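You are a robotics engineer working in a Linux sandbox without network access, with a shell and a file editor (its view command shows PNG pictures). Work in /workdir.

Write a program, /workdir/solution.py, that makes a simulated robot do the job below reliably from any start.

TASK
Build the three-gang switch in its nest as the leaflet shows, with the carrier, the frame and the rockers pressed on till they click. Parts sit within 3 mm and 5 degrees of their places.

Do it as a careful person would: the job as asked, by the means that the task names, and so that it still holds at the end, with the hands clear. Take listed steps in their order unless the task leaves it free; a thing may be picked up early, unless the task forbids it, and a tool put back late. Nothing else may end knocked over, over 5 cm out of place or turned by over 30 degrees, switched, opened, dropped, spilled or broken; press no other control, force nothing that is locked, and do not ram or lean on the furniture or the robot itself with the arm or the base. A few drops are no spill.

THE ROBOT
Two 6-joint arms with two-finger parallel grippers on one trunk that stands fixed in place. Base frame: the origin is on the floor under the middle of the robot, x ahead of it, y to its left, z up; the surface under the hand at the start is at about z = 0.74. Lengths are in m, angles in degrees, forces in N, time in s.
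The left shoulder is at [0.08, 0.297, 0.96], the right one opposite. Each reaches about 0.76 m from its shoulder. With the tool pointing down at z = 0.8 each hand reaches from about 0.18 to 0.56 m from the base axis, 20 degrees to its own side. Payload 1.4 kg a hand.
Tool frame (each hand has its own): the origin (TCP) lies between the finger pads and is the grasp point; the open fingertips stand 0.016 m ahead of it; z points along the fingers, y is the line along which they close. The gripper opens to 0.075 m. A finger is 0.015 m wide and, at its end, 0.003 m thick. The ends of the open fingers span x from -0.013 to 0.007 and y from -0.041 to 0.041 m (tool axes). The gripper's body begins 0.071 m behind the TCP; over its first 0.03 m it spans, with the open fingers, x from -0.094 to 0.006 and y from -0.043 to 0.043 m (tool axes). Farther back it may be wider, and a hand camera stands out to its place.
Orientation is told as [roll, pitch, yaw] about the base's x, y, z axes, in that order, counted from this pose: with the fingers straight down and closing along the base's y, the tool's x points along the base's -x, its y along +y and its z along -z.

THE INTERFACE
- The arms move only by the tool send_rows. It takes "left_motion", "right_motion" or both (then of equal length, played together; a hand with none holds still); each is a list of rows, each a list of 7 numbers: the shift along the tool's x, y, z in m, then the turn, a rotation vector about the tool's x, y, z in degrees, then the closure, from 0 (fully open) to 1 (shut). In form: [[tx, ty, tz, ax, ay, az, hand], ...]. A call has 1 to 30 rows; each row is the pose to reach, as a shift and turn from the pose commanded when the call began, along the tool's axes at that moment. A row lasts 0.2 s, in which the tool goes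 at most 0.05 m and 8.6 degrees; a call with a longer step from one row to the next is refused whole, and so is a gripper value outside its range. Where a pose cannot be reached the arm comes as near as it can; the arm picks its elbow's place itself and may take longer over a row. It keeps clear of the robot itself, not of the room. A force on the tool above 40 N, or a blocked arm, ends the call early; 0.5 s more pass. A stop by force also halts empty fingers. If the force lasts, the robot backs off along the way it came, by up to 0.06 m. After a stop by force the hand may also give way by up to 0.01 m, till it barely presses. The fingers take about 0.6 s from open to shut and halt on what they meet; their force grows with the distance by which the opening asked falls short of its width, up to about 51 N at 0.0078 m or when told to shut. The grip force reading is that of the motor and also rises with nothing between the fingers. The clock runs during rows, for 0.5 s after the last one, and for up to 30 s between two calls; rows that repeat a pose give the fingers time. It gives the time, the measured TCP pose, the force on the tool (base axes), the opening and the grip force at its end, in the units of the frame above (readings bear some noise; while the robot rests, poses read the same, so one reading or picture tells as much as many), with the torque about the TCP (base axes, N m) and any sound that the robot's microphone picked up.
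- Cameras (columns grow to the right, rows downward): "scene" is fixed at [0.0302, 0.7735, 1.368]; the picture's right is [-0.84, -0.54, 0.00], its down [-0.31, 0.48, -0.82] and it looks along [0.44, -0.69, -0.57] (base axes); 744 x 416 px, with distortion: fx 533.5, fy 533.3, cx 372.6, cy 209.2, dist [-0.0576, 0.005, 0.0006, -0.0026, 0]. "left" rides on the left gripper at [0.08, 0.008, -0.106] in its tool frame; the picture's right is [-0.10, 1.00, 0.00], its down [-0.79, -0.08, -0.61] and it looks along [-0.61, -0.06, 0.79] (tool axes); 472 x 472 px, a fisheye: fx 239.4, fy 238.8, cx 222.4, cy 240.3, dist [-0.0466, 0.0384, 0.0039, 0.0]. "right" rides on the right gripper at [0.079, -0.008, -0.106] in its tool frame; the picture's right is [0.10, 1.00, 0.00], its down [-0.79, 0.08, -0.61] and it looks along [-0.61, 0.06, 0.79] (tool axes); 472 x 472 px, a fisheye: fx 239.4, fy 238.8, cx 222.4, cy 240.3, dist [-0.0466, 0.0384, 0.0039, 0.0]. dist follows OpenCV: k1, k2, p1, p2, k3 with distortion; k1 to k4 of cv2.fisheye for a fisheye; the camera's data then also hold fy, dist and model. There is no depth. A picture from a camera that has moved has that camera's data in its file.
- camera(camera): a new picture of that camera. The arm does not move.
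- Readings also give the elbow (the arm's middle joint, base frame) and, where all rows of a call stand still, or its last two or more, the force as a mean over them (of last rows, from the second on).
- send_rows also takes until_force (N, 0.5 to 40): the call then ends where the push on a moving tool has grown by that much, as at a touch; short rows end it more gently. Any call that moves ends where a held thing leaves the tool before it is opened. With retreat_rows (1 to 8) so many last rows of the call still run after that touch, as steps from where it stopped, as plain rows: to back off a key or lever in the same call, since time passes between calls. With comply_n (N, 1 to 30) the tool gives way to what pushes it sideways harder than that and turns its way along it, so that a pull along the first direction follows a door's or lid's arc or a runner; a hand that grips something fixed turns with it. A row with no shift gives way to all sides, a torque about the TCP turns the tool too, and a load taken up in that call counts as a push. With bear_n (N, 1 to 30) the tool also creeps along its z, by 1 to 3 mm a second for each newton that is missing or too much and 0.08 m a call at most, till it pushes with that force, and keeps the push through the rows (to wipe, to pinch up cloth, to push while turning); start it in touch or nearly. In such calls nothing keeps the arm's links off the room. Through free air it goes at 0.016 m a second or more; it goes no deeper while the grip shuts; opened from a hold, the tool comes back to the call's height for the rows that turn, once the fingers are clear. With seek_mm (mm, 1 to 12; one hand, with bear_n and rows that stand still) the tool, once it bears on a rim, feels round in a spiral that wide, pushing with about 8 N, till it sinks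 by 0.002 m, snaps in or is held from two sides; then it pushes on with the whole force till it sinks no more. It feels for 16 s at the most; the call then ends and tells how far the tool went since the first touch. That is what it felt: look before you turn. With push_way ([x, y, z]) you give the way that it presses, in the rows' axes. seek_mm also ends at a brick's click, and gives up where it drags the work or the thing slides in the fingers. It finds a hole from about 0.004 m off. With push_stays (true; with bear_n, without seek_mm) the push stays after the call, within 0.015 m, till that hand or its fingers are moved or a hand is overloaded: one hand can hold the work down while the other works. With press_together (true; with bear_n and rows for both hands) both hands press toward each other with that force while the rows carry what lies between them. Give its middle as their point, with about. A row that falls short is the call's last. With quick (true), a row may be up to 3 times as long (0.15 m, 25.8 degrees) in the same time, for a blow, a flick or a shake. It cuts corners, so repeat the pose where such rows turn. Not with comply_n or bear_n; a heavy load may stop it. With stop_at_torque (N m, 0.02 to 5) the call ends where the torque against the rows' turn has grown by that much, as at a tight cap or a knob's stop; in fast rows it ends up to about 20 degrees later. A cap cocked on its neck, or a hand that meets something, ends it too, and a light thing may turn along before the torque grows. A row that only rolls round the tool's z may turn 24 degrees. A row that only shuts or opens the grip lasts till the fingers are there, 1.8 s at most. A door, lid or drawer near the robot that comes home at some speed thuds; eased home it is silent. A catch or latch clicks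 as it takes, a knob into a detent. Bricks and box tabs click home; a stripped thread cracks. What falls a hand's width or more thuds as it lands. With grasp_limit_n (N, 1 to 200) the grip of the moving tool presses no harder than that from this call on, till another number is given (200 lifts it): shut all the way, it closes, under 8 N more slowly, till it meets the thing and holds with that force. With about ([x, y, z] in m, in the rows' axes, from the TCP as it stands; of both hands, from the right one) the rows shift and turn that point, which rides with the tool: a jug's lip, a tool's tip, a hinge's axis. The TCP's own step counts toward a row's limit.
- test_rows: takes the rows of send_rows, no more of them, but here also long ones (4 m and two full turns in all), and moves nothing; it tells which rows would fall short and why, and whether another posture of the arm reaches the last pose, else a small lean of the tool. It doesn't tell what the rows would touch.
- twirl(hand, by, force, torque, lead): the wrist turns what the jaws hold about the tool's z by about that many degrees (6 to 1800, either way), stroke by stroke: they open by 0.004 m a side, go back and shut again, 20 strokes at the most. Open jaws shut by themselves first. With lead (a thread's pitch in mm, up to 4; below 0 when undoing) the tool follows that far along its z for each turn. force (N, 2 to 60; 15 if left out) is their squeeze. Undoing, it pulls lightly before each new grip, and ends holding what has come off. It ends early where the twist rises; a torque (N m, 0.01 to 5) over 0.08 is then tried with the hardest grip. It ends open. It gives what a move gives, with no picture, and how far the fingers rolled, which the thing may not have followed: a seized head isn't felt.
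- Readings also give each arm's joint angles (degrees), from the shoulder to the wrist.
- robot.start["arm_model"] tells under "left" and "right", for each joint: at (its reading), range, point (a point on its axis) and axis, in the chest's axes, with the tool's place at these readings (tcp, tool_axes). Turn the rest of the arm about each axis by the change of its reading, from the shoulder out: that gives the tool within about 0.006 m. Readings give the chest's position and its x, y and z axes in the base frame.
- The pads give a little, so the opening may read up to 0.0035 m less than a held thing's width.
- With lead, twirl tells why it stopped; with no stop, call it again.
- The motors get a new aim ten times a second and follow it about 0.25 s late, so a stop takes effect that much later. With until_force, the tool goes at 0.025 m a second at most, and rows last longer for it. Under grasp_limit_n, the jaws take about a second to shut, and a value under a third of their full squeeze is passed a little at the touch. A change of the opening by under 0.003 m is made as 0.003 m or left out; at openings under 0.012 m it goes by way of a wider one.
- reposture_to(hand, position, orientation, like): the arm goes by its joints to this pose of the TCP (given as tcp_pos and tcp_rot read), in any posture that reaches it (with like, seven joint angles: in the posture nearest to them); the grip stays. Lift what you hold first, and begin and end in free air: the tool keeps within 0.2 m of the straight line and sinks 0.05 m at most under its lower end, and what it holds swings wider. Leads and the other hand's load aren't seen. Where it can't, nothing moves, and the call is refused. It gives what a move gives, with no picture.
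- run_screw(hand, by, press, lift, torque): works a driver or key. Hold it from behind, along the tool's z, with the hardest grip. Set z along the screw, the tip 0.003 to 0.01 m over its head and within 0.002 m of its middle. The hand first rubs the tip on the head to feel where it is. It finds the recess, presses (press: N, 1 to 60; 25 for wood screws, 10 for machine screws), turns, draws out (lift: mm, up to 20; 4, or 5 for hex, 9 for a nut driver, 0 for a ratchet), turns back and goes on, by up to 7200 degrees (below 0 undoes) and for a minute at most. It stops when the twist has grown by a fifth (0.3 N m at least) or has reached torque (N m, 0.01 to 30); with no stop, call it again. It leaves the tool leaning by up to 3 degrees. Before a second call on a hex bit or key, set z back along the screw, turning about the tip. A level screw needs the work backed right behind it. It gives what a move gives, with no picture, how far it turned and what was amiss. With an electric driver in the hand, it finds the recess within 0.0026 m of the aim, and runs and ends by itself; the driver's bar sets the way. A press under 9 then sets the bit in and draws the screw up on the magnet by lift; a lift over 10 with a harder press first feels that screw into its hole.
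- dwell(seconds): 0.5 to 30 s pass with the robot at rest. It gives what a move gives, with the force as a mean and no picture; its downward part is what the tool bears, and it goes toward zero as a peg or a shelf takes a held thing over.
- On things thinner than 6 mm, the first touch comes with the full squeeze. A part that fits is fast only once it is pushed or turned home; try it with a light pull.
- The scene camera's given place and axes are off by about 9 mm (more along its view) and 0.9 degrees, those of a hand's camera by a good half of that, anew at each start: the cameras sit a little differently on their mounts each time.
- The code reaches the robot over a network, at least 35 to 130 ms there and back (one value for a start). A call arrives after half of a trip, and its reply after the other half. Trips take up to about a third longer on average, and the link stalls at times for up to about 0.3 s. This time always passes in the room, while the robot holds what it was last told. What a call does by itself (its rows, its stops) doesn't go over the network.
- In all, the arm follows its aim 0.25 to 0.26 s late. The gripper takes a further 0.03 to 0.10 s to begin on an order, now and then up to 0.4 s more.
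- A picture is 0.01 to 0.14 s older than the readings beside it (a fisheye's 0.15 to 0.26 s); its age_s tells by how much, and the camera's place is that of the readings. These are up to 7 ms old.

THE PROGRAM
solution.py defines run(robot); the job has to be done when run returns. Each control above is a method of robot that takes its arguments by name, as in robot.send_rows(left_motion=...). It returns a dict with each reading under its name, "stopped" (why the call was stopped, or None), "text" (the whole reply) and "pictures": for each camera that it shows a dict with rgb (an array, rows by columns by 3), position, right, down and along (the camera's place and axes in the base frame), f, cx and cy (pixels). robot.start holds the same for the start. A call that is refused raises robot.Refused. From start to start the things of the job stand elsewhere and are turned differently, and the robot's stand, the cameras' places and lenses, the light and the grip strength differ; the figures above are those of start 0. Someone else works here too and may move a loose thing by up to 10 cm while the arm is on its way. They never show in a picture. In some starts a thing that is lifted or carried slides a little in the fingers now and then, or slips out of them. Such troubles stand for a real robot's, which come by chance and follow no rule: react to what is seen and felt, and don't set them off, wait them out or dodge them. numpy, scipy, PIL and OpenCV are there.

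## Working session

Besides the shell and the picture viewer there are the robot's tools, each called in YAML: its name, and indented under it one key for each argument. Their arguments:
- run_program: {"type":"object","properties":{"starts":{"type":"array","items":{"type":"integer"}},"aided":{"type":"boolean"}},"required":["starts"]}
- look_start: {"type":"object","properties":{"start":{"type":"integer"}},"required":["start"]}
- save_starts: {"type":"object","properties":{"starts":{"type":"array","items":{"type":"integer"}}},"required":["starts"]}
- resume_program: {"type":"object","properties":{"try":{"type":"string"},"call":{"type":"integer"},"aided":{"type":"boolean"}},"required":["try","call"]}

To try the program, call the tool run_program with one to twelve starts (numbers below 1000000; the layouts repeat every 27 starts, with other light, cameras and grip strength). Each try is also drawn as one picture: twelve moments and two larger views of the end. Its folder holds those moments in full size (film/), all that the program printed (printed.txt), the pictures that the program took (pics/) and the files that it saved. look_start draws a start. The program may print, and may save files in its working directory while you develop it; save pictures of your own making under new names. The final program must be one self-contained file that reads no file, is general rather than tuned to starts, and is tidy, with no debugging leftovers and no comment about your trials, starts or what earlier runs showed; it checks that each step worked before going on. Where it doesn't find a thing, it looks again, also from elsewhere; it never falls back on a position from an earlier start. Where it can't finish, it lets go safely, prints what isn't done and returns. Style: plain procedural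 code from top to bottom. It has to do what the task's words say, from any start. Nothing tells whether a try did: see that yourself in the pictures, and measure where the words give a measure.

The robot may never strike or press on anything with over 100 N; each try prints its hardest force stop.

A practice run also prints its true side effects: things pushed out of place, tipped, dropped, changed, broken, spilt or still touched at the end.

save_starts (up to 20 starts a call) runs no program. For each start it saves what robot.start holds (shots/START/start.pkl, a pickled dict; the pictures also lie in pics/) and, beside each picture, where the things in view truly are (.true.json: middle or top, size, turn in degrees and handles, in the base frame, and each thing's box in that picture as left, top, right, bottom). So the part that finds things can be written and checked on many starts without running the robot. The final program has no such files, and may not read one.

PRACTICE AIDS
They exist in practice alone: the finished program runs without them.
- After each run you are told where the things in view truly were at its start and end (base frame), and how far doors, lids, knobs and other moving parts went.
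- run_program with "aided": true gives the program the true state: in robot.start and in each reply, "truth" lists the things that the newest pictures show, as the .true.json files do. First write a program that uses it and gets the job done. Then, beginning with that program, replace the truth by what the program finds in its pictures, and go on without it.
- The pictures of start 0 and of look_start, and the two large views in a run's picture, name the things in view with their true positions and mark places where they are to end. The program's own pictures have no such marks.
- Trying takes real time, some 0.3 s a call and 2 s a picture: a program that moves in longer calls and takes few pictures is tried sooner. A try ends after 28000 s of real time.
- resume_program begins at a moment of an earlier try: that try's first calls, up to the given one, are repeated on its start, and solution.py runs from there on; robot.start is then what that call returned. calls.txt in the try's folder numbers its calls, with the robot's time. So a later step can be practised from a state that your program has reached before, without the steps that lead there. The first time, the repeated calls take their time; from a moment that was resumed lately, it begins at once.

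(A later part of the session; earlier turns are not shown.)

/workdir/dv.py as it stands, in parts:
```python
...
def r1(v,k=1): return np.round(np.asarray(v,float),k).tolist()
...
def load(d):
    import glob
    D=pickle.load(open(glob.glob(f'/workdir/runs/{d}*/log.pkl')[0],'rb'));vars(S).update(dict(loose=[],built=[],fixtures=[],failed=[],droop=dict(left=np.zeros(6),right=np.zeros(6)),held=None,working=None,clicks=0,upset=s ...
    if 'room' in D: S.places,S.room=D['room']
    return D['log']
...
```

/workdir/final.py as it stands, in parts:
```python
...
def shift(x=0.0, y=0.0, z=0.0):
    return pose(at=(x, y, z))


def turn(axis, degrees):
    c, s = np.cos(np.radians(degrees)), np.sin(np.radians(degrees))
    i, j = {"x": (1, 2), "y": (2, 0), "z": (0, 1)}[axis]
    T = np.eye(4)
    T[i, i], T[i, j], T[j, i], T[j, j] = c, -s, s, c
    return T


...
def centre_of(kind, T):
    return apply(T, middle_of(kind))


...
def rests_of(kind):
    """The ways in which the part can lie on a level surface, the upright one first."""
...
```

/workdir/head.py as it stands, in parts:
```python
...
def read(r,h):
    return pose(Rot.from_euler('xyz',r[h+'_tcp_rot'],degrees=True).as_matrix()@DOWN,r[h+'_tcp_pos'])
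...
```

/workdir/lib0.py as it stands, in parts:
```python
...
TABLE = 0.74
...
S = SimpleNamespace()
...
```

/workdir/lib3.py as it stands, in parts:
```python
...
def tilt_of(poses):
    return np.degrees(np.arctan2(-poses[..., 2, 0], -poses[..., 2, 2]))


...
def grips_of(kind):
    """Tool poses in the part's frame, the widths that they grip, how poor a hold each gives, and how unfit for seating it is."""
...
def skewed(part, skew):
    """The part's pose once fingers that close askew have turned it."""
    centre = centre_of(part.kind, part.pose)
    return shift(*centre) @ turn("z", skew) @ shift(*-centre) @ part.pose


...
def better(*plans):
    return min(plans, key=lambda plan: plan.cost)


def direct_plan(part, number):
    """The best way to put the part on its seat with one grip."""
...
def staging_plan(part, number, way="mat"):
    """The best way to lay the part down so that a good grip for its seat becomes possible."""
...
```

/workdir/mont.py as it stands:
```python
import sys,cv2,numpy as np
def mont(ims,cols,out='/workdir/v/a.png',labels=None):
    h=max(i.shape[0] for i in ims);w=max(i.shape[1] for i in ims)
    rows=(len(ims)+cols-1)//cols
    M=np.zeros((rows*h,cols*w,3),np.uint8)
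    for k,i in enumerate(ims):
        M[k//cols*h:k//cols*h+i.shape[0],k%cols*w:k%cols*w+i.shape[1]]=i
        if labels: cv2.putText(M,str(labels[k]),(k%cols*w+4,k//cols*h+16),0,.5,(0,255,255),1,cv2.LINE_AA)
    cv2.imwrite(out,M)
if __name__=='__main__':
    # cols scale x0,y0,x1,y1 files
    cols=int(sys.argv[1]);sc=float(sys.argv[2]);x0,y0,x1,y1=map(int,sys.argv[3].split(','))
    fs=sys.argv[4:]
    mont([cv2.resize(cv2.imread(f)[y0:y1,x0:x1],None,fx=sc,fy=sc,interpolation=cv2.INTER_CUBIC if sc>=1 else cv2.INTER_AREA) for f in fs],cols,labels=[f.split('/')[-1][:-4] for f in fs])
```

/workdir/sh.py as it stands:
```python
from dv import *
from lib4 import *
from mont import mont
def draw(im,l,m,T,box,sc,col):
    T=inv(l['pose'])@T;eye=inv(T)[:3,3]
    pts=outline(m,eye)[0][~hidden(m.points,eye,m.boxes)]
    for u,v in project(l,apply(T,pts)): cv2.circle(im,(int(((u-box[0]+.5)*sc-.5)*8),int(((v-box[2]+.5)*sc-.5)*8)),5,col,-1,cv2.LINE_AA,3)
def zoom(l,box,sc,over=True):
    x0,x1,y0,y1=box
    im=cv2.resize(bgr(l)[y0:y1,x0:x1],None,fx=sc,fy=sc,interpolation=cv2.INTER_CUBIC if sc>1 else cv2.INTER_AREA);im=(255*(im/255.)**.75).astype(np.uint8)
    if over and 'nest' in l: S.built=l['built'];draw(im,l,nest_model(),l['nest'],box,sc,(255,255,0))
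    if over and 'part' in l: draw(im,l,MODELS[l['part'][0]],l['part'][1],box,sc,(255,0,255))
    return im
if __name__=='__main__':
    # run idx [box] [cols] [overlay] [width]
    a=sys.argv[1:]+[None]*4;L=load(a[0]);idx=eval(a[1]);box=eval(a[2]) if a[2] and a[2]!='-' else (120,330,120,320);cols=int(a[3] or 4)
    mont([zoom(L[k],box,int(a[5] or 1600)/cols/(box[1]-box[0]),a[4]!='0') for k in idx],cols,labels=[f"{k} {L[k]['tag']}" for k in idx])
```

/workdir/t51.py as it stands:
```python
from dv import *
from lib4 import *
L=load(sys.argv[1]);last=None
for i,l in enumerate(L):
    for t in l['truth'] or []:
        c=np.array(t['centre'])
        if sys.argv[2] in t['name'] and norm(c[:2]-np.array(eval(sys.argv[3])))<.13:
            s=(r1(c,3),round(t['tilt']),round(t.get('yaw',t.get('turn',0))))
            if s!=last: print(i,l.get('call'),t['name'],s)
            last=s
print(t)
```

run_program:
  starts: [192,194,196,197,187,213,218,220]
  aided: true

```text
start 192: the simulator could not run this start; take another

start 194: the program ran to its end; ended at 2101 s after 834 calls; force stops 0; side effects: none; picture: runs/049_start194/film.png
truly, at the start (base frame, m): common bar middle [0.626, 0.14, 0.749], turned -74.0 degrees; neon lamp block middle [0.416, 0.201, 0.749], turned -175.0 degrees; screw terminal middle [0.702, 0.143, 0.749], turned 141.0 degrees; seesaw contact middle [0.527, 0.245, 0.749], turned 101.0 degrees; plunger toggle middle [0.607, -0.371, 0.753], turned 168.0 degrees; screw terminal middle [0.648, 0.229, 0.749], turned -110.0 degrees; seesaw contact middle [0.49, 0.324, 0.749], turned -153.0 degrees; plunger toggle middle [0.709, -0.172, 0.753], turned 140.0 degrees; screw terminal middle [0.483, 0.53, 0.749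], turned 138.0 degrees; seesaw contact middle [0.353, 0.303, 0.749], turned 84.0 degrees; plunger toggle middle [0.679, 0.002, 0.753], turned 76.0 degrees; toggle carrier middle [0.616, 0.386, 0.749], turned -138.0 degrees; gold frame middle [0.357, -0.08, 0.751], turned -81.0 degrees; white rocker middle [0.623, 0.058, 0.746], turned 1.0 degrees; white rocker middle [0.322, 0.104, 0.746], turned 69.0 degrees; white rocker middle [0.377, -0.069, 0.746], turned 151.0 degrees
truly, at the end (base frame, m): common bar middle [0.536, 0.08, 0.763], turned -90.0 degrees; neon lamp block middle [0.47, 0.409, 0.744], turned 174.0 degrees; screw terminal middle [0.501, 0.11, 0.763], turned -90.0 degrees; seesaw contact middle [0.518, 0.11, 0.763], turned -90.0 degrees; plunger toggle middle [0.607, -0.371, 0.753], turned 168.0 degrees; screw terminal middle [0.501, 0.05, 0.763], turned -90.0 degrees; seesaw contact middle [0.518, 0.05, 0.763], turned -90.0 degrees; plunger toggle middle [0.709, -0.172, 0.753], turned 140.0 degrees; screw terminal middle [0.501, 0.08, 0.763], turned -90.0 degrees; seesaw contact middle [0.518, 0.08, 0.763], turned 90.0 degrees; plunger toggle middle [0.679, 0.002, 0.753], turned 76.0 degrees; toggle carrier middle [0.616, 0.386, 0.749], turned -138.0 degrees; gold frame middle [0.357, -0.08, 0.751], turned -81.0 degrees; white rocker middle [0.623, 0.058, 0.746], turned 1.0 degrees; white rocker middle [0.322, 0.104, 0.746], turned 69.0 degrees; white rocker middle [0.377, -0.069, 0.746], turned 151.0 degrees
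Not built in: lamp 1, carrier 1, toggle 1, toggle 2, toggle 3, frame 1, rocker 1, rocker 2, rocker 3

start 196: the program ran to its end; ended at 3596 s after 1321 calls; force stops 0; side effects: none; picture: runs/049_start196/film.png
truly, at the start (base frame, m): common bar middle [0.541, -0.176, 0.749], turned 13.0 degrees; neon lamp block middle [0.518, 0.325, 0.749], turned -22.0 degrees; screw terminal middle [0.568, 0.084, 0.749], turned 122.0 degrees; seesaw contact middle [0.487, 0.363, 0.749], turned 57.0 degrees; plunger toggle middle [0.348, -0.039, 0.753], turned 118.0 degrees; screw terminal middle [0.6, 0.28, 0.749], turned -100.0 degrees; seesaw contact middle [0.512, 0.208, 0.749], turned 93.0 degrees; plunger toggle middle [0.731, -0.028, 0.753], turned 124.0 degrees; screw terminal middle [0.669, 0.154, 0.749], turned -42.0 degrees; seesaw contact middle [0.602, 0.238, 0.749], turned -146.0 degrees; plunger toggle middle [0.395, -0.016, 0.753], turned 38.0 degrees; toggle carrier middle [0.521, 0.45, 0.749], turned -20.0 degrees; gold frame middle [0.56, -0.274, 0.744], turned -128.0 degrees; white rocker middle [0.475, -0.114, 0.746], turned 173.0 degrees; white rocker middle [0.434, 0.063, 0.746], turned -49.0 degrees; white rocker middle [0.494, 0.116, 0.746], turned 8.0 degrees
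truly, at the end (base frame, m): seesaw contact middle [0.567, -0.049, 0.763], turned -90.0 degrees; plunger toggle middle [0.567, -0.049, 0.773], turned 90.0 degrees; plunger toggle middle [0.733, -0.031, 0.748], turned 105.0 degrees; seesaw contact middle [0.568, -0.019, 0.763], turned 90.0 degrees; plunger toggle middle [0.568, 0.011, 0.773], turned -90.0 degrees; toggle carrier middle [0.568, -0.02, 0.769], turned -90.0 degrees; gold frame middle [0.56, -0.274, 0.744], turned -128.0 degrees; white rocker middle [0.475, -0.114, 0.746], turned 173.0 degrees; white rocker middle [0.434, 0.063, 0.746], turned -49.0 degrees; white rocker middle [0.494, 0.116, 0.746], turned 8.0 degrees; frame rest middle [0.558, -0.37, 0.747], turned -90.0 degrees
Not built in: toggle 2, frame 1, rocker 1, rocker 2, rocker 3

start 197: the program ran to its end; ended at 2883 s after 1087 calls; force stops 0; side effects: none; picture: runs/049_start197/film.png
truly, at the start (base frame, m): common bar middle [0.362, 0.323, 0.749], turned -127.0 degrees; neon lamp block middle [0.417, 0.297, 0.749], turned 34.0 degrees; screw terminal middle [0.702, 0.43, 0.749], turned 164.0 degrees; seesaw contact middle [0.423, 0.0, 0.749], turned -149.0 degrees; plunger toggle middle [0.463, 0.109, 0.753], turned -147.0 degrees; screw terminal middle [0.583, 0.27, 0.749], turned 53.0 degrees; seesaw contact middle [0.394, 0.07, 0.749], turned 135.0 degrees; plunger toggle middle [0.637, 0.159, 0.753], turned -150.0 degrees; screw terminal middle [0.361, 0.124, 0.749], turned -28.0 degrees; seesaw contact middle [0.537, 0.342, 0.749], turned -136.0 degrees; plunger toggle middle [0.431, -0.051, 0.753], turned -128.0 degrees; toggle carrier middle [0.549, 0.424, 0.749], turned 6.0 degrees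; gold frame middle [0.523, -0.302, 0.752], turned -169.0 degrees; white rocker middle [0.58, 0.189, 0.746], turned 82.0 degrees; white rocker middle [0.506, 0.236, 0.746], turned -158.0 degrees; white rocker middle [0.334, 0.08, 0.746], turned -110.0 degrees
truly, at the end (base frame, m): toggle carrier middle [0.518, 0.08, 0.769], turned -90.0 degrees; gold frame middle [0.518, 0.08, 0.779], turned -90.0 degrees; white rocker middle [0.518, 0.11, 0.786], turned -90.0 degrees; white rocker middle [0.517, 0.05, 0.786], turned 90.0 degrees; white rocker middle [0.518, 0.08, 0.786], turned -90.0 degrees; frame rest middle [0.427, -0.316, 0.747], turned -72.0 degrees
The switch is built.

start 187: the program ran to its end; ended at 3253 s after 1094 calls; force stops 0; side effects: none; picture: runs/049_start187/film.png
truly, at the start (base frame, m): common bar middle [0.306, 0.283, 0.749], turned -169.0 degrees; neon lamp block middle [0.621, 0.183, 0.749], turned 157.0 degrees; screw terminal middle [0.628, 0.11, 0.749], turned -18.0 degrees; seesaw contact middle [0.585, 0.189, 0.749], turned 119.0 degrees; plunger toggle middle [0.547, -0.089, 0.753], turned 135.0 degrees; screw terminal middle [0.672, 0.172, 0.749], turned -61.0 degrees; seesaw contact middle [0.542, 0.157, 0.749], turned 135.0 degrees; plunger toggle middle [0.32, -0.157, 0.753], turned -8.0 degrees; screw terminal middle [0.47, 0.186, 0.749], turned 59.0 degrees; seesaw contact middle [0.624, 0.302, 0.749], turned -112.0 degrees; plunger toggle middle [0.278, -0.001, 0.753], turned -142.0 degrees; toggle carrier middle [0.533, 0.382, 0.749], turned -119.0 degrees; gold frame middle [0.78, -0.281, 0.744], turned 163.0 degrees; white rocker middle [0.367, -0.013, 0.746], turned -101.0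 degrees; white rocker middle [0.493, -0.147, 0.746], turned 125.0 degrees; white rocker middle [0.401, 0.085, 0.746], turned 147.0 degrees
truly, at the end (base frame, m): common bar middle [0.536, 0.03, 0.763], turned 90.0 degrees; neon lamp block middle [0.572, 0.176, 0.747], turned 150.0 degrees; screw terminal middle [0.5, 0.0, 0.763], turned 90.0 degrees; seesaw contact middle [0.518, 0.0, 0.763], turned 90.0 degrees; plunger toggle middle [0.547, -0.089, 0.753], turned 135.0 degrees; screw terminal middle [0.501, 0.06, 0.763], turned -90.0 degrees; seesaw contact middle [0.518, 0.03, 0.763], turned 91.0 degrees; plunger toggle middle [0.32, -0.157, 0.753], turned -8.0 degrees; screw terminal middle [0.5, 0.03, 0.763], turned 90.0 degrees; seesaw contact middle [0.518, 0.06, 0.763], turned -90.0 degrees; plunger toggle middle [0.278, -0.001, 0.753], turned -142.0 degrees; toggle carrier middle [0.533, 0.382, 0.749], turned -119.0 degrees; gold frame middle [0.78, -0.281, 0.744], turned 163.0 degrees; white rocker middle [0.367, -0.013, 0.746], turned -101.0 degrees; white rocker middle [0.493, -0.147, 0.746], turned 125.0 degrees; white rocker middle [0.401, 0.085, 0.746], turned 147.0 degrees
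Not built in: lamp 1, carrier 1, toggle 1, toggle 2, toggle 3, frame 1, rocker 1, rocker 2, rocker 3

start 213: the program ran to its end; ended at 3461 s after 1309 calls; force stops 0; side effects: none; picture: runs/049_start213/film.png
truly, at the start (base frame, m): common bar middle [0.392, 0.191, 0.749], turned -106.0 degrees; neon lamp block middle [0.745, 0.243, 0.749], turned 0.0 degrees; screw terminal middle [0.42, 0.082, 0.749], turned -38.0 degrees; seesaw contact middle [0.37, -0.109, 0.749], turned -121.0 degrees; plunger toggle middle [0.451, -0.133, 0.753], turned 27.0 degrees; screw terminal middle [0.601, 0.407, 0.749], turned 95.0 degrees; seesaw contact middle [0.623, 0.081, 0.749], turned 106.0 degrees; plunger toggle middle [0.345, -0.046, 0.753], turned -51.0 degrees; screw terminal middle [0.519, 0.155, 0.749], turned -75.0 degrees; seesaw contact middle [0.568, 0.145, 0.749], turned -105.0 degrees; plunger toggle middle [0.391, -0.005, 0.753], turned 14.0 degrees; toggle carrier middle [0.604, 0.298, 0.749], turned -173.0 degrees; gold frame middle [0.45, -0.204, 0.744], turned 0.0 degrees; white rocker middle [0.623, 0.004, 0.746], turned 108.0 degrees; white rocker middle [0.622, -0.35, 0.746], turned 95.0 degrees; white rocker middle [0.484, -0.084, 0.746], turned 78.0 degrees
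truly, at the end (base frame, m): toggle carrier middle [0.518, 0.03, 0.769], turned 90.0 degrees; gold frame middle [0.518, 0.03, 0.779], turned 90.0 degrees; white rocker middle [0.518, 0.06, 0.786], turned 92.0 degrees; white rocker middle [0.518, 0.0, 0.786], turned 91.0 degrees; white rocker middle [0.518, 0.03, 0.786], turned 91.0 degrees; frame rest middle [0.508, -0.32, 0.747], turned -90.0 degrees
The switch is built.

start 218: the program ran to its end; ended at 4094 s after 1480 calls; force stops 1, the hardest at 40 N; side effects: none; picture: runs/049_start218/film.png
truly, at the start (base frame, m): common bar middle [0.553, 0.157, 0.749], turned 162.0 degrees; neon lamp block middle [0.632, 0.235, 0.749], turned -19.0 degrees; screw terminal middle [0.539, -0.143, 0.749], turned -109.0 degrees; seesaw contact middle [0.691, -0.13, 0.749], turned 8.0 degrees; plunger toggle middle [0.616, 0.081, 0.753], turned 13.0 degrees; screw terminal middle [0.635, -0.045, 0.749], turned -168.0 degrees; seesaw contact middle [0.471, 0.194, 0.749], turned -98.0 degrees; plunger toggle middle [0.345, -0.078, 0.753], turned 72.0 degrees; screw terminal middle [0.581, -0.017, 0.749], turned -54.0 degrees; seesaw contact middle [0.384, 0.107, 0.749], turned 65.0 degrees; plunger toggle middle [0.633, 0.148, 0.753], turned 171.0 degrees; toggle carrier middle [0.552, 0.412, 0.749], turned -38.0 degrees; gold frame middle [0.367, -0.237, 0.744], turned -68.0 degrees; white rocker middle [0.634, -0.317, 0.746], turned 27.0 degrees; white rocker middle [0.384, 0.055, 0.746], turned -161.0 degrees; white rocker middle [0.436, -0.121, 0.746], turned -179.0 degrees
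truly, at the end (base frame, m): toggle carrier middle [0.518, 0.03, 0.769], turned -90.0 degrees; gold frame middle [0.518, 0.03, 0.779], turned 90.0 degrees; white rocker middle [0.518, 0.06, 0.786], turned 90.0 degrees; white rocker middle [0.518, 0.03, 0.786], turned 90.0 degrees; white rocker middle [0.518, 0.0, 0.786], turned -92.0 degrees; frame rest middle [0.508, -0.32, 0.747], turned -90.0 degrees
The switch is built.

start 220: the program ran to its end; ended at 4489 s after 1886 calls; force stops 0; side effects: none; picture: runs/049_start220/film.png
truly, at the start (base frame, m): common bar middle [0.449, 0.249, 0.749], turned 148.0 degrees; neon lamp block middle [0.636, 0.212, 0.749], turned 53.0 degrees; screw terminal middle [0.51, -0.217, 0.749], turned 179.0 degrees; seesaw contact middle [0.684, 0.173, 0.749], turned -12.0 degrees; plunger toggle middle [0.685, -0.286, 0.753], turned -141.0 degrees; screw terminal middle [0.339, 0.274, 0.749], turned 77.0 degrees; seesaw contact middle [0.453, 0.192, 0.749], turned 129.0 degrees; plunger toggle middle [0.701, -0.24, 0.753], turned 26.0 degrees; screw terminal middle [0.685, 0.209, 0.749], turned -57.0 degrees; seesaw contact middle [0.406, 0.128, 0.749], turned 93.0 degrees; plunger toggle middle [0.446, -0.129, 0.753], turned -16.0 degrees; toggle carrier middle [0.553, 0.289, 0.749], turned 69.0 degrees; gold frame middle [0.293, -0.22, 0.744], turned 39.0 degrees; white rocker middle [0.375, 0.054, 0.746], turned 119.0 degrees; white rocker middle [0.584, 0.159, 0.746], turned 61.0 degrees; white rocker middle [0.324, -0.02, 0.746], turned 35.0 degrees
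truly, at the end (base frame, m): common bar middle [0.535, 0.03, 0.763], turned -90.0 degrees; neon lamp block middle [0.588, 0.273, 0.747], turned -114.0 degrees; screw terminal middle [0.5, 0.0, 0.763], turned 89.0 degrees; seesaw contact middle [0.517, 0.001, 0.763], turned 90.0 degrees; plunger toggle middle [0.685, -0.286, 0.753], turned -141.0 degrees; screw terminal middle [0.5, 0.03, 0.763], turned -90.0 degrees; seesaw contact middle [0.517, 0.061, 0.763], turned 90.0 degrees; plunger toggle middle [0.701, -0.24, 0.753], turned 26.0 degrees; screw terminal middle [0.5, 0.061, 0.763], turned -90.0 degrees; seesaw contact middle [0.518, 0.031, 0.763], turned 90.0 degrees; plunger toggle middle [0.446, -0.129, 0.753], turned -16.0 degrees; toggle carrier middle [0.554, 0.291, 0.749], turned 68.0 degrees; gold frame middle [0.293, -0.22, 0.744], turned 39.0 degrees; white rocker middle [0.375, 0.054, 0.746], turned 119.0 degrees; white rocker middle [0.584, 0.159, 0.746], turned 61.0 degrees; white rocker middle [0.324, -0.02, 0.746], turned 35.0 degrees
Not built in: lamp 1, carrier 1, toggle 1, toggle 2, toggle 3, frame 1, rocker 1, rocker 2, rocker 3
```

```bash
cd /workdir; ./ev.sh 049_start194 | cut -c1-900; ./ev.sh 049_start187 | cut -c1-1500; ./ev.sh 049_start220 | cut -c1-2500
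```

```text
#### runs/049_start194
bar0 88/38 c.84 [5.6l sk8 t36] p.84 w-1.0 s.65 LOST@102/40 FOUND1.04@106/42 [5.5l t33>] w-1.0 s.71 !stopped in row 6 (left hand): the held@113/43 DROPPED@113/43 FOUND1.02@121/45 [6.9l t51>] w-1.0 s.71 laid@133/47 c.80 [2.8l t15] p.92 w-1.0 s.73 f1 =-0.1
contact0 164/57 c.94 [2.3l t15] p.91 w-1.0 s.70 LOST@174/59 SURVEY[] c.83^0.0 [9.3l t-36>] p.83 w-1.2 s.66 laid@224/80 c.91 [3.8l t12] p.88 w-1.0 s.71 f4 =0.8
terminal0 316/111 c.87 [5.6l t48>] p.86 c.90 [7.1l t48>] p.84 w-0.9 s.72 laid@344/117 c.79 [2.5l t9] p.85 w-1.1 s.64 f1 =-0.3
terminal1 402/135 c.95 [2.6l t12] p.95 w-1.1 s.68 LOST@413/137 SURVEY[] c.89^-0.0 [10.1l t-36>] p.96 w-1.5 s.71 laid@464/158 c.83 [2.6l t9] p.86 w-1.1 s.68 f1 =0.1
FAILED 495/168 c.83 [3.4l t18] p.81 w-1.1 s.75 LOST@505/170 SURVEY[] c.78^0.0 [12.6l DRAG t105>] p.70 dragged@550/189 c.06^0.0 [NONE] SURVEY[] c.77^0.0 [12.4l DRAG t104>] p.66 dragged@600/210 c.00 [NONE] SURVEY[] c.77^0.0 [12.6l DRAG t102>] p.76 dragged@652/231 c.79^0.0 [12.7l DRAG t114>] p.78 dragged@665/234 c.00 [NONE] SURVEY[] c.77^0.0 [12.5l DRAG t111>] p.73 dragged@716/255 c.00 [NONE] SURVEY[] c.76^0.0 [12.7l DRAG t120>] p.74 dragged@767/276 c.00 [NONE] SURVEY[] c.79^0.0 [12.5l DRAG t105>] p.75 dragged@818/297 c.79^0.0 [12.4l DRAG t111>] p.67 dragged@831/300
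#### runs/049_start187
bar0 88/38 c.81 [5.3l t-9] p.82 w-1.1 s.64 LOST@99/40 SURVEY[] c.79 [6.0l t9>] p.89 w-1.0 s.75 laid@152/61 c.75 [3.6l t24] p.85 w-1.2 s.70 f1 =0.4
contact0 183/71 c.92 [2.8l t21] p.86 w-1.1 s.70 LOST@200/73 SURVEY[] c.91 [4.1l t21] p.87 w-1.3 s.71 f1 =0.9
terminal0 315/116 c.45^-0.0 [NONE] SURVEY[] c.84 [6.0l t45>] p.91 w-1.4 s.67 LOST@367/135 SURVEY[] c.85 [7.3l t39] p.93 w-1.4 s.66 f2 =0.2
terminal2 433/162 c.88 [5.5l t33>] p.28 c.00 [NONE] FOUND0.79@443/167 SURVEY[] c.47^-0.0 [NONE] SURVEY[] c.83 [6.3l t51>] p.72 w-1.3 s.70 laid@535/204 c.79 [3.0l t18] p.83 w-1.2 s.60 f1 =0.2
FAILED 593/223 c.77 [4.4l t27] p.79 w-1.2 s.72 LOST@604/225 FOUND0.86@608/227 [22.6l t177>] w-14.0 FOUND0.86@620/229 [21.7l t144>] w-8.0 FOUND0.88@632/231 [20.9l t-123>] w-8.0 [NONE] FOUND0.85@643/233 [6.3l t-15>] w-8.0 FOUND0.87@655/235 [10.1l t54>] w-8.0 FOUND0.88@668/237 [21.7l t-126>] w-8.0 [NONE] FOUND0.90@680/239 [6.5l t-0>] w-8.0 FOUND0.86@693/241 [11.5l sk8 t-39>] w-8.0 FOUND0.90@704/243 [10.6r t-36>] w-8.0 [NONE] FOUND0.85@719/245 [12.2l t-36>] w-8.0 FOUND0.88@731/247 [6.5l t-18>] w-8.0 FOUND0.89@742/249 [22.0l t144>] w-8.0 [NONE] FOUND0.87@756/251 [6.4l t9>] w-14.0 FOUND0.81@768/253 [11.6r t-33>] w-8.0 FOUND0.86@784/255 [6.4l t3>] w-8.0 [NONE] FOUND0.87@796/257 [6.5l t21>] w-8.0 FOUND0.87@807/259 [6.5l t24>] w-8.0 FOUND0.84@819/261 [21.9r t-126>] w-8.0 [NONE] FOUND0.86@834/263 [17.7l t-90>] w-8.0 FOUND0.86@845/265 [12.4l t54>] w-8.0 FOUND0.86@859/267 [11.9r t-36>] w-8.0 [NONE] FOUND0.88@875/269 [22.4l t126>] w-8.0 FOUND0.88@886/271 [22.4l t-177>] w-14.0 FOUND0.86@899/273 [23.1l t144>] w-8.0 [NONE] FOUND0.89@910/275 [22.5l t177>] w-8.0 FOUND0.85@921/277 [10.4r t-18>] w-8.0 FOUND0.84@935/279 [22.3l t-159>] w-8.0 [NONE] FOUND0.84@948/281 [22.6l t177>] w-8.0 FOUND0.83@958/283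 [23.0l t144>] w-8.0 FOUND0.86@969/285 [22.8l t165>] w-14.0 [NONE] FOUND0.87@981/287 [13.1l t54>] w-8.0 FOUND0.88@997/289 [11.4l t-36>] w-8.0 FOUND0.82@1008/291 [6.5l t-9>] w-14.0 [NONE] FOUND0.87@1018/293 [22.5l t-141>] w-8.0 FOUND0.82@1029/295 [6.6r t9>] w-8.0 FOUND0.85@1046/297 [7.0l t27>] w-14.0
#### runs/049_start220
bar0 88/38 c.85 [4.0l t30] p.84 w-1.2 s.73 LOST@100/40 SURVEY[] c.86^-0.0 [12.5l DRAG t108>] p.85 dragged@146/59 c.00 [NONE] SURVEY[] c.83^0.0 [12.6l DRAG t108>] p.89 dragged@197/80 c.85^0.0 [12.5l DRAG t111>] p.85 dragged@209/83 c.00 [NONE] SURVEY[] c.87^-0.0 [16.8l t-36>] p.87 w-1.3 s.65 laid@266/106 c.82 c.81 [5.6l t-9] p.86 w-0.8 s.64 f1 =0.4
contact0 304/118 c.79 [5.5l t42>] p.79 w-1.1 s.67 LOST@314/120 FOUND0.87@318/122 [13.9l sk28 t54>] w-13.0 FOUND0.86@330/124 [14.3l sk21 t51>] w-13.0 FOUND0.88@343/126 [NONE] c.88 [2.5l t15] p.85 w-1.1 s.70 f3 =0.7
contact2 373/137 SURVEY[] c.83^0.0 [10.3l t-36>] p.81 c.83^0.0 [11.5l t-36>] p.81 c.84^0.0 [13.0l t-36>] p.80 c.86^0.0 [14.5l t-36>] p.81 c.84^0.0 [15.9l t-36>] p.81 w-1.4 s.68 laid@470/169 c.91 [2.9l t24] p.91 w-1.5 s.74 f1 =0.5
terminal0 526/187 c.93 [6.2l t48>] p.89 w-1.1 s.67 laid@540/190 c.80 [2.7l t12] p.91 w-1.1 s.69 f1 =-0.0
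terminal2 572/200 c.88 [3.1r t18] p.89 w-1.1 s.70 f3 =0.1
terminal1 605/211 c.70 [2.8l t15] p.87 w-1.1 s.73 LOST@615/213 SURVEY[] c.75^-0.0 [9.5l t-36>] p.81 w-1.2 s.78 laid@669/234 c.74 [3.9l t33] p.90 w-1.4 s.71 f1 =0.2
FAILED 700/244 c.76 [6.8l sk-15 t36] p.80 w-1.1 s.71 LOST@713/246 SURVEY[] c.69^0.0 [15.6l DRAG t-57>] p.59 dragged@758/265 c.00 [NONE] SURVEY[('lamp',1)] SURVEY[('lamp',1)] SURVEY[('lamp',1)] [NONE] SURVEY[('lamp',1)] SURVEY[('lamp',1)] SURVEY[('lamp',1)] [NONE] SURVEY[('lamp',1)] SURVEY[('lamp',1)] SURVEY[('lamp',1)] [NONE] SURVEY[('lamp',1)] SURVEY[('lamp',1)] SURVEY[('lamp',1)] [NONE] SURVEY[('lamp',1)] SURVEY[('lamp',1)] SURVEY[('lamp',1)] [NONE] SURVEY[('lamp',1)] SURVEY[('lamp',1)] SURVEY[('lamp',1)] [NONE] SURVEY[('lamp',1)] SURVEY[('lamp',1)] SURVEY[('lamp',1)] [NONE] SURVEY[('lamp',1)] SURVEY[('lamp',1)] SURVEY[('lamp',1)] [NONE] SURVEY[('lamp',1)] SURVEY[('lamp',1)] SURVEY[('lamp',1)] [NONE] SURVEY[('lamp',1)] SURVEY[('lamp',1)] SURVEY[('lamp',1)] [NONE] SURVEY[('lamp',1)] SURVEY[('lamp',1)] SURVEY[('lamp',1)] [NONE]
```

```bash
cd /workdir; grep -E "FOUND|PLAN lamp" runs/049_start187/notes.txt | sed -n '1,12p' | cut -c1-200; grep -E "FOUND" runs/049_start220/notes.txt | head -4| cut -c1-200; grep -E "FOUND" runs/049_start194/notes.txt | head -4| cut -c1-200; python t51.py 049_start187 neon "(0.6,0.18)" | head; python t51.py 049_start220 neon "(0.6,0.24)" | head;  python sh.py 049_start187 "[221,222,226,227]" "(60,412,40,340)" 4 1 1600
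```

```text
443/167 FOUND terminal [0.76, 0.79, 0.74, 0.63] [-42.5, 89.6, 42.1] up 0.62
593/223 PLAN lamp 0 4.4 l sk0 way 180 tilt 27 tip [-6.0, 0.0, 12.0] 
608/227 FOUND lamp [0.86, 0.83, 0.81, 0.86] [-103.7, 5.1, 34.3] up -0.81
608/227 PLAN lamp 0 22.6 l sk0 way -0 tilt 177 tip [-4.0, 0.0, 12.0] -> [0.44, 0.16] 60 up -1.0
620/229 FOUND lamp [0.86, 0.82, 0.81, 0.8] [-103.1, 6.1, 37.8] up -0.93
620/229 PLAN lamp 0 21.7 l sk0 way -90 tilt 144 tip [-0.0, -3.0, 7.5] -> [0.53, 0.17] -135 up 0.0
632/231 FOUND lamp [0.87, 0.88, 0.87, 0.86] [-106.4, 10.4, 30.3] up -0.88
632/231 PLAN lamp 0 20.9 l sk0 way 90 tilt -123 tip [-0.0, -3.0, 13.5] -> [0.44, 0.17] 165 up 0.0
639/231 PLAN lamp 0 NONE
643/233 FOUND lamp [0.85, 0.84, 0.83, 0.84] [-105.3, 9.6, 36.3] up 0.94
643/233 PLAN lamp 0 6.3 l sk0 way 90 tilt -15 tip [-0.0, -3.0, 10.5] -> [0.3, 0.08] -60 up 1.0
655/235 FOUND lamp [0.84, 0.83, 0.82, 0.87] [-105.6, 10.7, 35.6] up 0.30
318/122 FOUND contact [0.86, 0.85, 0.85, 0.87] [-100.6, 64.4, 36.0] up -0.31
330/124 FOUND contact [0.82, 0.86, 0.85, 0.8] [-99.7, 61.8, 37.5] up -0.31
343/126 FOUND contact [0.86, 0.88, 0.85, 0.83] [-97.6, 66.4, 36.0] up 0.23
106/42 FOUND bar [1.04, 1.01, 1.01, 0.94] [-67.6, 64.4, -14.7] up 1.00
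121/45 FOUND bar [1.02, 1.02, 1.0, 1.02] [-67.0, 56.6, -14.2] up 0.94
0 5 neon lamp block ([0.621, 0.183, 0.749], 0, 157)
225 601 neon lamp block ([0.621, 0.184, 0.749], 0, 157)
226 606 neon lamp block ([0.572, 0.176, 0.747], 90, 150)
{'name': 'white rocker', 'centre': [0.401, 0.085, 0.746], 'size': [0.029, 0.044, 0.012], 'yaw': 147.0, 'tilt': 0, 'foot_top_z': [0.74, 0.752]}
0 5 neon lamp block ([0.636, 0.212, 0.749], 0, 53)
246 710 neon lamp block ([0.636, 0.21, 0.749], 3, 46)
247 715 neon lamp block ([0.589, 0.243, 0.744], 90, 35)
266 761 neon lamp block ([0.588, 0.273, 0.747], 90, -114)
{'name': 'frame rest', 'centre': [0.508, -0.32, 0.747], 'size': [0.076, 0.116, 0.014], 'yaw': -90.0, 'tilt': 0, 'foot_top_z': [0.74, 0.754]}
```

View /workdir/v/a.png

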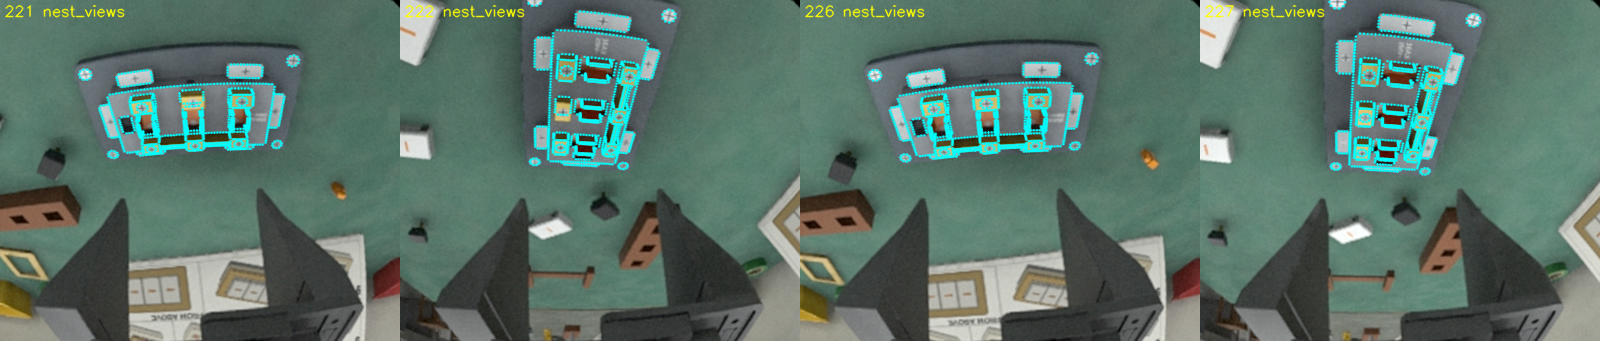

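```bash
cd /workdir; cat > t53.py <<'E'
from dv import *
from lib5 import *
import time
L=load('047_start190');S.built=[];S.loose=[];S.failed=[];S.detours=0
at=eval(sys.argv[2]) if len(sys.argv)>2 else (.45,.3)
for kind in sys.argv[1].split(','):
  for i,rest in enumerate(rests_of(kind)):
    if i==0: continue
    o=[];t=time.time()
    for yaw in range(0,360,45):
        p=SimpleNamespace(kind=kind,pose=shift(*at,TABLE)@turn('z',yaw)@shift(*-centre_of(kind,rest)[:2])@rest,upright=False);S.loose=[p]
        pl=better(direct_plan(p,0),staging_plan(p,0))
        o.append('-' if np.isinf(pl.cost) else '%.0f%s%d%s'%(pl.cost,pl.hand[0],tilt_of(skewed(p,pl.skew)@grips_of(kind).poses[pl.grip]),'' if pl.way=='seat' else '>%.1f'%pl.place[2,2]))
    print(kind,r1(rest[2,:3],2),' '.join(o),'%.0fs'%(time.time()-t),flush=True)
E
(python t53.py lamp,terminal,contact > o1.txt &) ; python t53.py toggle,bar,rocker > o2.txt; sleep 20; cat o1.txt o2.txt
```

```text
Still running in the background as job /tmp/bash_jobs.1000/64b64c50d6bd (pid 26087).
```

```bash
cd /workdir; python t51.py 049_start194 neon "(0.44,0.3)" | head -20; grep -v offer runs/049_start194/notes.txt | sed -n '/LOST lamp/,$p' | grep -v nest | head -40 | cut -c1-160; python - <<'E'
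import re
L=open('/workdir/runs/049_start220/notes.txt').read().split('\n')
k=[i for i,l in enumerate(L) if "SURVEY [('lamp'" in l][0]
print('\n'.join(l for l in L[k-30:k+1] if 'lamp' in l))
E
```

```text
0 5 neon lamp block ([0.416, 0.201, 0.749], 0, -175)
190 553 neon lamp block ([0.402, 0.176, 0.744], 90, -174)
211 603 neon lamp block ([0.395, 0.18, 0.744], 90, 162)
232 655 neon lamp block ([0.476, 0.24, 0.744], 90, 167)
235 668 neon lamp block ([0.46, 0.237, 0.744], 90, 174)
256 719 neon lamp block ([0.447, 0.235, 0.744], 90, 175)
277 770 neon lamp block ([0.43, 0.228, 0.744], 90, 167)
298 821 neon lamp block ([0.484, 0.312, 0.744], 90, 176)
{'name': 'white rocker', 'centre': [0.377, -0.069, 0.746], 'size': [0.029, 0.044, 0.012], 'yaw': 151.0, 'tilt': 0, 'foot_top_z': [0.74, 0.752]}
505/170 LOST lamp
538/186 SURVEY []
543/188 rests [0.63, 0.53, 0.82, 0.63]
543/188 close lamp 0.78 [0.41, 0.176] up 0.0 [-0.001, 0.001, 0.0]
543/188 PLAN lamp 0 12.6 l DRAG tilt 105 pull [0.017, -0.098] -> [0.418, 0.081] -34
545/189 pre 0.70 [0.0 -0.9 -0.0|-2.0 -0.0 -0.0]
548/189 caught 0.0 [0.3, 0.0, -1.0]
550/189 dragged [24.1, -97.2, 7.9] [-2.0, 1.0, 0.0]
555/191 rests [0.01, 0.04, 0.1, 0.03]
555/191 close lamp 0.06 [0.426, 0.078] up 0.0 [0.041, 0.006, -0.0]
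555/191 PLAN lamp 0 NONE
588/207 SURVEY []
593/209 rests [0.58, 0.63, 0.81, 0.58]
593/209 close lamp 0.77 [0.401, 0.18] up 0.0 [0.0, 0.001, 0.0]
593/209 PLAN lamp 0 12.4 l DRAG tilt 104 pull [0.017, -0.098] -> [0.41, 0.081] 3
595/210 pre 0.66 [-0.3 -1.7 -0.5|-1.4 -0.0 -0.0]
598/210 caught 0.0 [1.1, -0.7, -0.0]
600/210 dragged [23.4, -99.7, 7.4] [0.0, 2.0, 2.0]
605/212 rests [0.0, 0.0, 0.04, 0.0]
605/212 close lamp 0.00 [0.418, 0.081] up 1.0 [0.0, 0.0, 0.005]
605/212 PLAN lamp 0 NONE
638/228 SURVEY []
643/230 rests [0.66, 0.5, 0.81, 0.65]
643/230 close lamp 0.77 [0.396, 0.182] up 0.0 [-0.002, 0.001, 0.0]
643/230 PLAN lamp 0 12.6 l DRAG tilt 102 pull [0.077, 0.064] -> [0.461, 0.25] -32
646/231 pre 0.76 [0.2 0.1 -0.4|0.2 -0.1 -0.0]
650/231 caught 11.8 [0.6, 0.1, -0.5]
652/231 dragged [81.4, 63.4, 5.7] [-3.0, 0.0, 1.0]
657/233 rests [0.66, 0.56, 0.83, 0.63]
657/233 close lamp 0.79 [0.47, 0.248] up 0.0 [0.004, -0.003, -0.0]
657/233 PLAN lamp 0 12.7 l DRAG tilt 114 pull [0.017, 0.098] -> [0.482, 0.346] -57
660/234 pre 0.78 [0.1 0.3 -0.9|-0.7 -0.1 0.0]
663/234 caught 0.0 [1.1, -0.9, -0.4]
665/234 dragged [20.2, 97.9, 3.2] [-2.0, -0.0, 0.0]
670/236 rests [0.0, 0.0, 0.04, 0.0]
670/236 close lamp 0.00 [0.49, 0.344] up 1.0 [0.0, 0.0, 0.005]
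670/236 PLAN lamp 0 NONE
703/252 SURVEY []
708/254 rests [0.65, 0.56, 0.77, 0.68]
708/254 close lamp 0.77 [0.456, 0.239] up 0.0 [0.001, 0.005, -0.005]
796/283 offer lamp [0.596, 0.27] 0.68 0.83
796/283 SURVEY [('lamp', 1)]
```

```bash
cd /workdir; sleep 200; cat o1.txt o2.txt; python - <<'E'
L=open('/workdir/runs/049_start220/notes.txt').read().split('\n')
k=[i for i,l in enumerate(L) if "SURVEY [('lamp'" in l][0]
print('\n'.join(l for l in L[k-45:k+1] if 'offer' in l))
E
```

```text
lamp [0.0, -1.0, 0.0] 10l-36>1.0 10l54>1.0 10l54>1.0 10l54>1.0 10l-36>1.0 12l-36>1.0 13l0>0.0 12l-36>1.0 96s
lamp [-1.0, 0.0, 0.0] 29l0>0.0 14l-36>1.0 12l-36>1.0 11l54>1.0 11l54>1.0 11l54>1.0 12l-36>1.0 14l-36>1.0 92s
lamp [0.0, 0.0, -1.0] 18l-36>0.0 18l54>0.0 18l54>0.0 18l54>0.0 18l-36>0.0 20l-36>0.0 33l-36>0.0 20l-36>0.0 111s
terminal [0.0, -1.0, 0.0] 10l-36>1.0 10l54>1.0 10l54>1.0 10l54>1.0 10l-36>1.0 12l-36>1.0 17l0>0.0 12l-36>1.0 100s
terminal [-1.0, 0.0, 0.0] 13l3>0.0 11l-36>1.0 9l-36>1.0 9l54>1.0 9l54>1.0 9l54>1.0 9l-36>1.0 11l-36>1.0 99s
terminal [0.0, 0.0, -1.0] 17l54>0.0 17l54>0.0 17l-36>0.0 20l-36>0.0 22l-36>0.0 20l-36>0.0 17l-36>0.0 17l54>0.0 130s
contact [0.0, 0.0, -1.0] 22l-21>-0.3 22l42>-0.3 22l42>-0.3 22l42>-0.3 22l-21>-0.3 22l-21>-0.3 22l42>-0.3 22l-21>-0.3 107s
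toggle [-0.91, 0.0, 0.41] 6l-3>0.4 6l-3>0.4 4l-36 5l-36 5l54 5l-36 4l-36 6l-3>0.4 44s
toggle [0.0, -0.92, 0.4] 4l-36 5l-36 6l21>0.4 5l-36 4l-36 6l5>0.4 6l5>0.4 6l5>0.4 45s
toggle [-1.0, 0.0, 0.0] 9l26>0.4 9l26>0.4 9l-14>0.4 9l33>0.4 9l24>0.4 9l33>0.4 9l-14>0.4 9l26>0.4 81s
toggle [0.0, -1.0, 0.0] 9l-14>0.4 9l33>0.4 9l24>0.4 9l33>0.4 9l-14>0.4 9l29>0.4 9l29>0.4 9l29>0.4 75s
toggle [0.0, 0.0, -1.0] 15l54>0.0 15l54>0.0 16l-36>0.0 16l54>0.0 16l-36>0.0 18l-36>0.0 16l-36>0.0 15l54>0.0 92s
bar [0.0, -1.0, 0.0] 17l-36>1.0 16l54>1.0 16l54>1.0 16l54>1.0 17l-36>1.0 25l-27 26l0>0.0 25l-27 187s
bar [0.0, 0.0, -1.0] 36l-36>0.0 36l54>0.0 36l54>0.0 36l54>0.0 36l-36>0.0 - - - 199s
746/262 offer lamp [0.594, 0.244] 0.75 1.04
746/262 offer lamp [0.584, 0.234] 0.75 1.04
746/262 offer lamp [0.58, 0.248] 0.75 1.04
746/262 offer lamp [0.592, 0.258] 0.75 1.04
746/262 offer lamp [0.606, 0.252] 0.75 1.04
796/283 offer holder [0.622, -0.176] 0.83 1.19
796/283 offer holder [0.504, -0.326] 0.34 0.50
796/283 offer holder [0.618, -0.294] 0.00 0.02
796/283 offer holder [0.66, -0.064] 0.05 0.21
796/283 offer carrier [0.56, 0.29] 0.88 1.27
796/283 offer carrier [0.296, -0.226] 0.16 0.24
796/283 offer carrier [0.352, 0.014] 0.00 0.04
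796/283 offer carrier [0.568, 0.192] 0.05 0.22
796/283 offer carrier [0.614, 0.372] 0.11 0.29
796/283 offer frame [0.292, -0.222] 0.82 1.04
796/283 offer frame [0.2, -0.284] 0.06 0.06
796/283 offer rest [0.502, -0.326] 0.85 1.14
796/283 offer rest [0.606, -0.29] 0.03 0.11
796/283 offer rocker [0.378, 0.05] 0.73 1.10
796/283 offer rocker [0.328, -0.024] 0.75 1.13
796/283 offer rocker [0.586, 0.158] 0.79 1.11
796/283 offer rocker [0.35, 0.018] 0.78 1.14
796/283 offer rocker [0.306, 0.012] 0.78 1.16
796/283 offer rocker [0.408, 0.08] 0.73 1.11
796/283 offer rocker [0.346, -0.062] 0.66 1.03
796/283 offer toggle [0.692, -0.292] 0.60 0.86
796/283 offer toggle [0.708, -0.246] 0.61 0.87
796/283 offer toggle [0.454, -0.132] 0.79 1.10
796/283 offer toggle [0.592, -0.156] 0.49 0.50
796/283 offer toggle [0.59, -0.13] 0.49 0.49
796/283 offer toggle [0.446, -0.32] 0.38 0.38
796/283 offer toggle [0.59, -0.182] 0.46 0.46
796/283 offer lamp [0.596, 0.27] 0.68 0.83
```

```bash
cd /workdir; pkill -f t53.py; cat o1.txt o2.txt | tail -5 | cut -c1-150; ./ev.sh 049_start196 | cut -c1-1300; python t51.py 049_start196 plunger "(0.72,-0.03)" | head -20
```

```text
toggle [0.0, -1.0, 0.0] 9l-14>0.4 9l33>0.4 9l24>0.4 9l33>0.4 9l-14>0.4 9l29>0.4 9l29>0.4 9l29>0.4 75s
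toggle [0.0, 0.0, -1.0] 15l54>0.0 15l54>0.0 16l-36>0.0 16l54>0.0 16l-36>0.0 18l-36>0.0 16l-36>0.0 15l54>0.0 92s
bar [0.0, -1.0, 0.0] 17l-36>1.0 16l54>1.0 16l54>1.0 16l54>1.0 17l-36>1.0 25l-27 26l0>0.0 25l-27 187s
bar [0.0, 0.0, -1.0] 36l-36>0.0 36l54>0.0 36l54>0.0 36l54>0.0 36l-36>0.0 - - - 199s
rocker [-1.0, 0.0, 0.0] 10l26>0.0 10l33>0.0 9l-42 9l54>1.0 9l54>1.0 9l54>1.0 9l-42 10l33>0.0 74s
#### runs/049_start196
bar0 89/38 c.82 [8.5r t48] p.85 w-1.2 s.77 LOST@100/40 SURVEY[] c.80 [10.0r t48] p.83 w-1.2 s.62 f1 =0.3
contact0 165/66 c.91 [4.2l t33] p.85 w-1.1 s.68 LOST@177/68 SURVEY[] c.61^-1.0 [13.2l DRAG t-129>] p.46 c.58^-1.0 [14.2l DRAG t-129>] p.47 c.64^-0.2 [14.2l DRAG t-56>] p.78 dragged@240/93 c.64^-0.3 [13.0l DRAG t-82>] p.72 dragged@253/96 c.58^-0.3 [12.5l DRAG t-106>] p.60 dragged@265/99 c.73^-0.2 [12.5l DRAG t-81>] p.72 dragged@278/102 c.72^-0.3 [12.5l DRAG t-76>] p.79 dragged@291/105 c.63^-0.3 [12.9l DRAG t-100>] p.62 dragged@303/108 c.00 [NONE] SURVEY[] c.93 [5.6l t33] p.89 w-1.3 s.73 f4 =0.6
contact2 390/141 c.88 [5.4l t24>] p.88 w-1.3 s.75 laid@403/144 c.88 c.86 [3.0r t24] p.84 w-1.3 s.76 f1 =0.4
contact1 443/157 c.60^-0.3 [12.5l DRAG t-85>] p.69 dragged@452/158 c.00 [NONE] SURVEY[] c.71^-0.0 c.72^0.0 [10.4r t-36>] p.82 w-1.3 s.57 laid@515/183 c.83 [3.5r t27] p.83 w-1.3 s.69 f3 =1.2
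terminal0 555/196 c.90 [6.8l t42>] p.93 w-1.4 s.68 laid@574/199 c.86 [3.9l t30] p.93 w-1.4 s.70 f3 =0.3
terminal2 609/211 c.82 c.94 [4.8r t36] p.93 c.90 c.85 [5.4l t36] p.92 w-1.4 s.66 f1 =0.2
terminal1 661/225 c.87 [4.3l t33] p0.12 c.00 [NONE] SURVEY[] c.85 [5.8l t33] p.95 w-1.4 s.70 LOST@715/248 SURVEY[] c.77^-0.0 [11.1l t-36>] p.94 w-1.4 s.79 laid@767/269 c.83 c.90 [3.4r t24] p.94 w-1.0 s.70 f2 =0.1
lamp0 807/282 c.81 [8.3l t24>] p.81 w-1.3 s.68 LOST@818/284 SURVEY[('toggle',1)] c.87^0.0 [13.8l t-36>] p.79 w-2.2 s.54 SLID@870/305 laid@871/305 c.83 c.81 [5.6r t33] p.80 w-1.2 s.71 f1 =0.6
carrier0 908/317 c.85 [7.8l t18>] p.93 w-1.2 s.89 LOST@919/319 SURVEY[('toggle',1)] c.90 [10.0l t54] p.90 w-1.2 s.82 n.32 n.36 n.22 n.13 f4 =1.8 snap20 =-0.3
toggle0 1007/352 SURVEY[] c.70 [12.7r t57] p.81 c.74 [22.1r sk8 t60>] p.82 w-24.0 c.62^0.4 c.69^0.4 c.65^0.4 [9.1l t51] p.79 w-1.3 s.60 !left hand out of reach, approached as @1090/380 LOST@1091/380 !left hand out of reach, approached as @1092/380 !left hand out of reach, approached as @1093/380 !right hand out of reach, approached as@1094/380 !right hand out of reach, approached as@1095/380 !right hand out of reach, approached as@1097/381 !right hand out of reach, approached as@1098/381 FOUND0.83@1099/382 [11.7l t135>] !left hand out of reach, approached as @1105/382 !left hand out of reach, approached as @1106/382 w-20.0 SURVEY[] c.42^0.0 [NONE] SURVEY[] c.66^0.4 c.75^0.4 c.71^0.4 [5.6l t36] p.79 w-1.3 s.75 f1 =0.1
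FAILED 1266/442 c.78^0.4 [NONE] c.77^0.4 [NONE] c.78^0.4 [NONE] c.78^0.4 [NONE] c.77^0.4 [NONE] c.77^0.4 [NONE] c.76^0.4 [NONE] c.78^0.4 [NONE] c.77^0.4 [NONE] c.77^0.4 [NONE] c.77^0.4 [NONE] c.78^0.4 [NONE] c.78^0.4 [NONE] c.78^0.4 [NONE]
0 5 plunger toggle ([0.731, -0.028, 0.753], 0, 124)
373 1069 plunger toggle ([0.733, -0.031, 0.748], 59, 105)
{'name': 'white rocker', 'centre': [0.494, 0.116, 0.746], 'size': [0.029, 0.044, 0.012], 'yaw': 8.0, 'tilt': 0, 'foot_top_z': [0.74, 0.752]}
```

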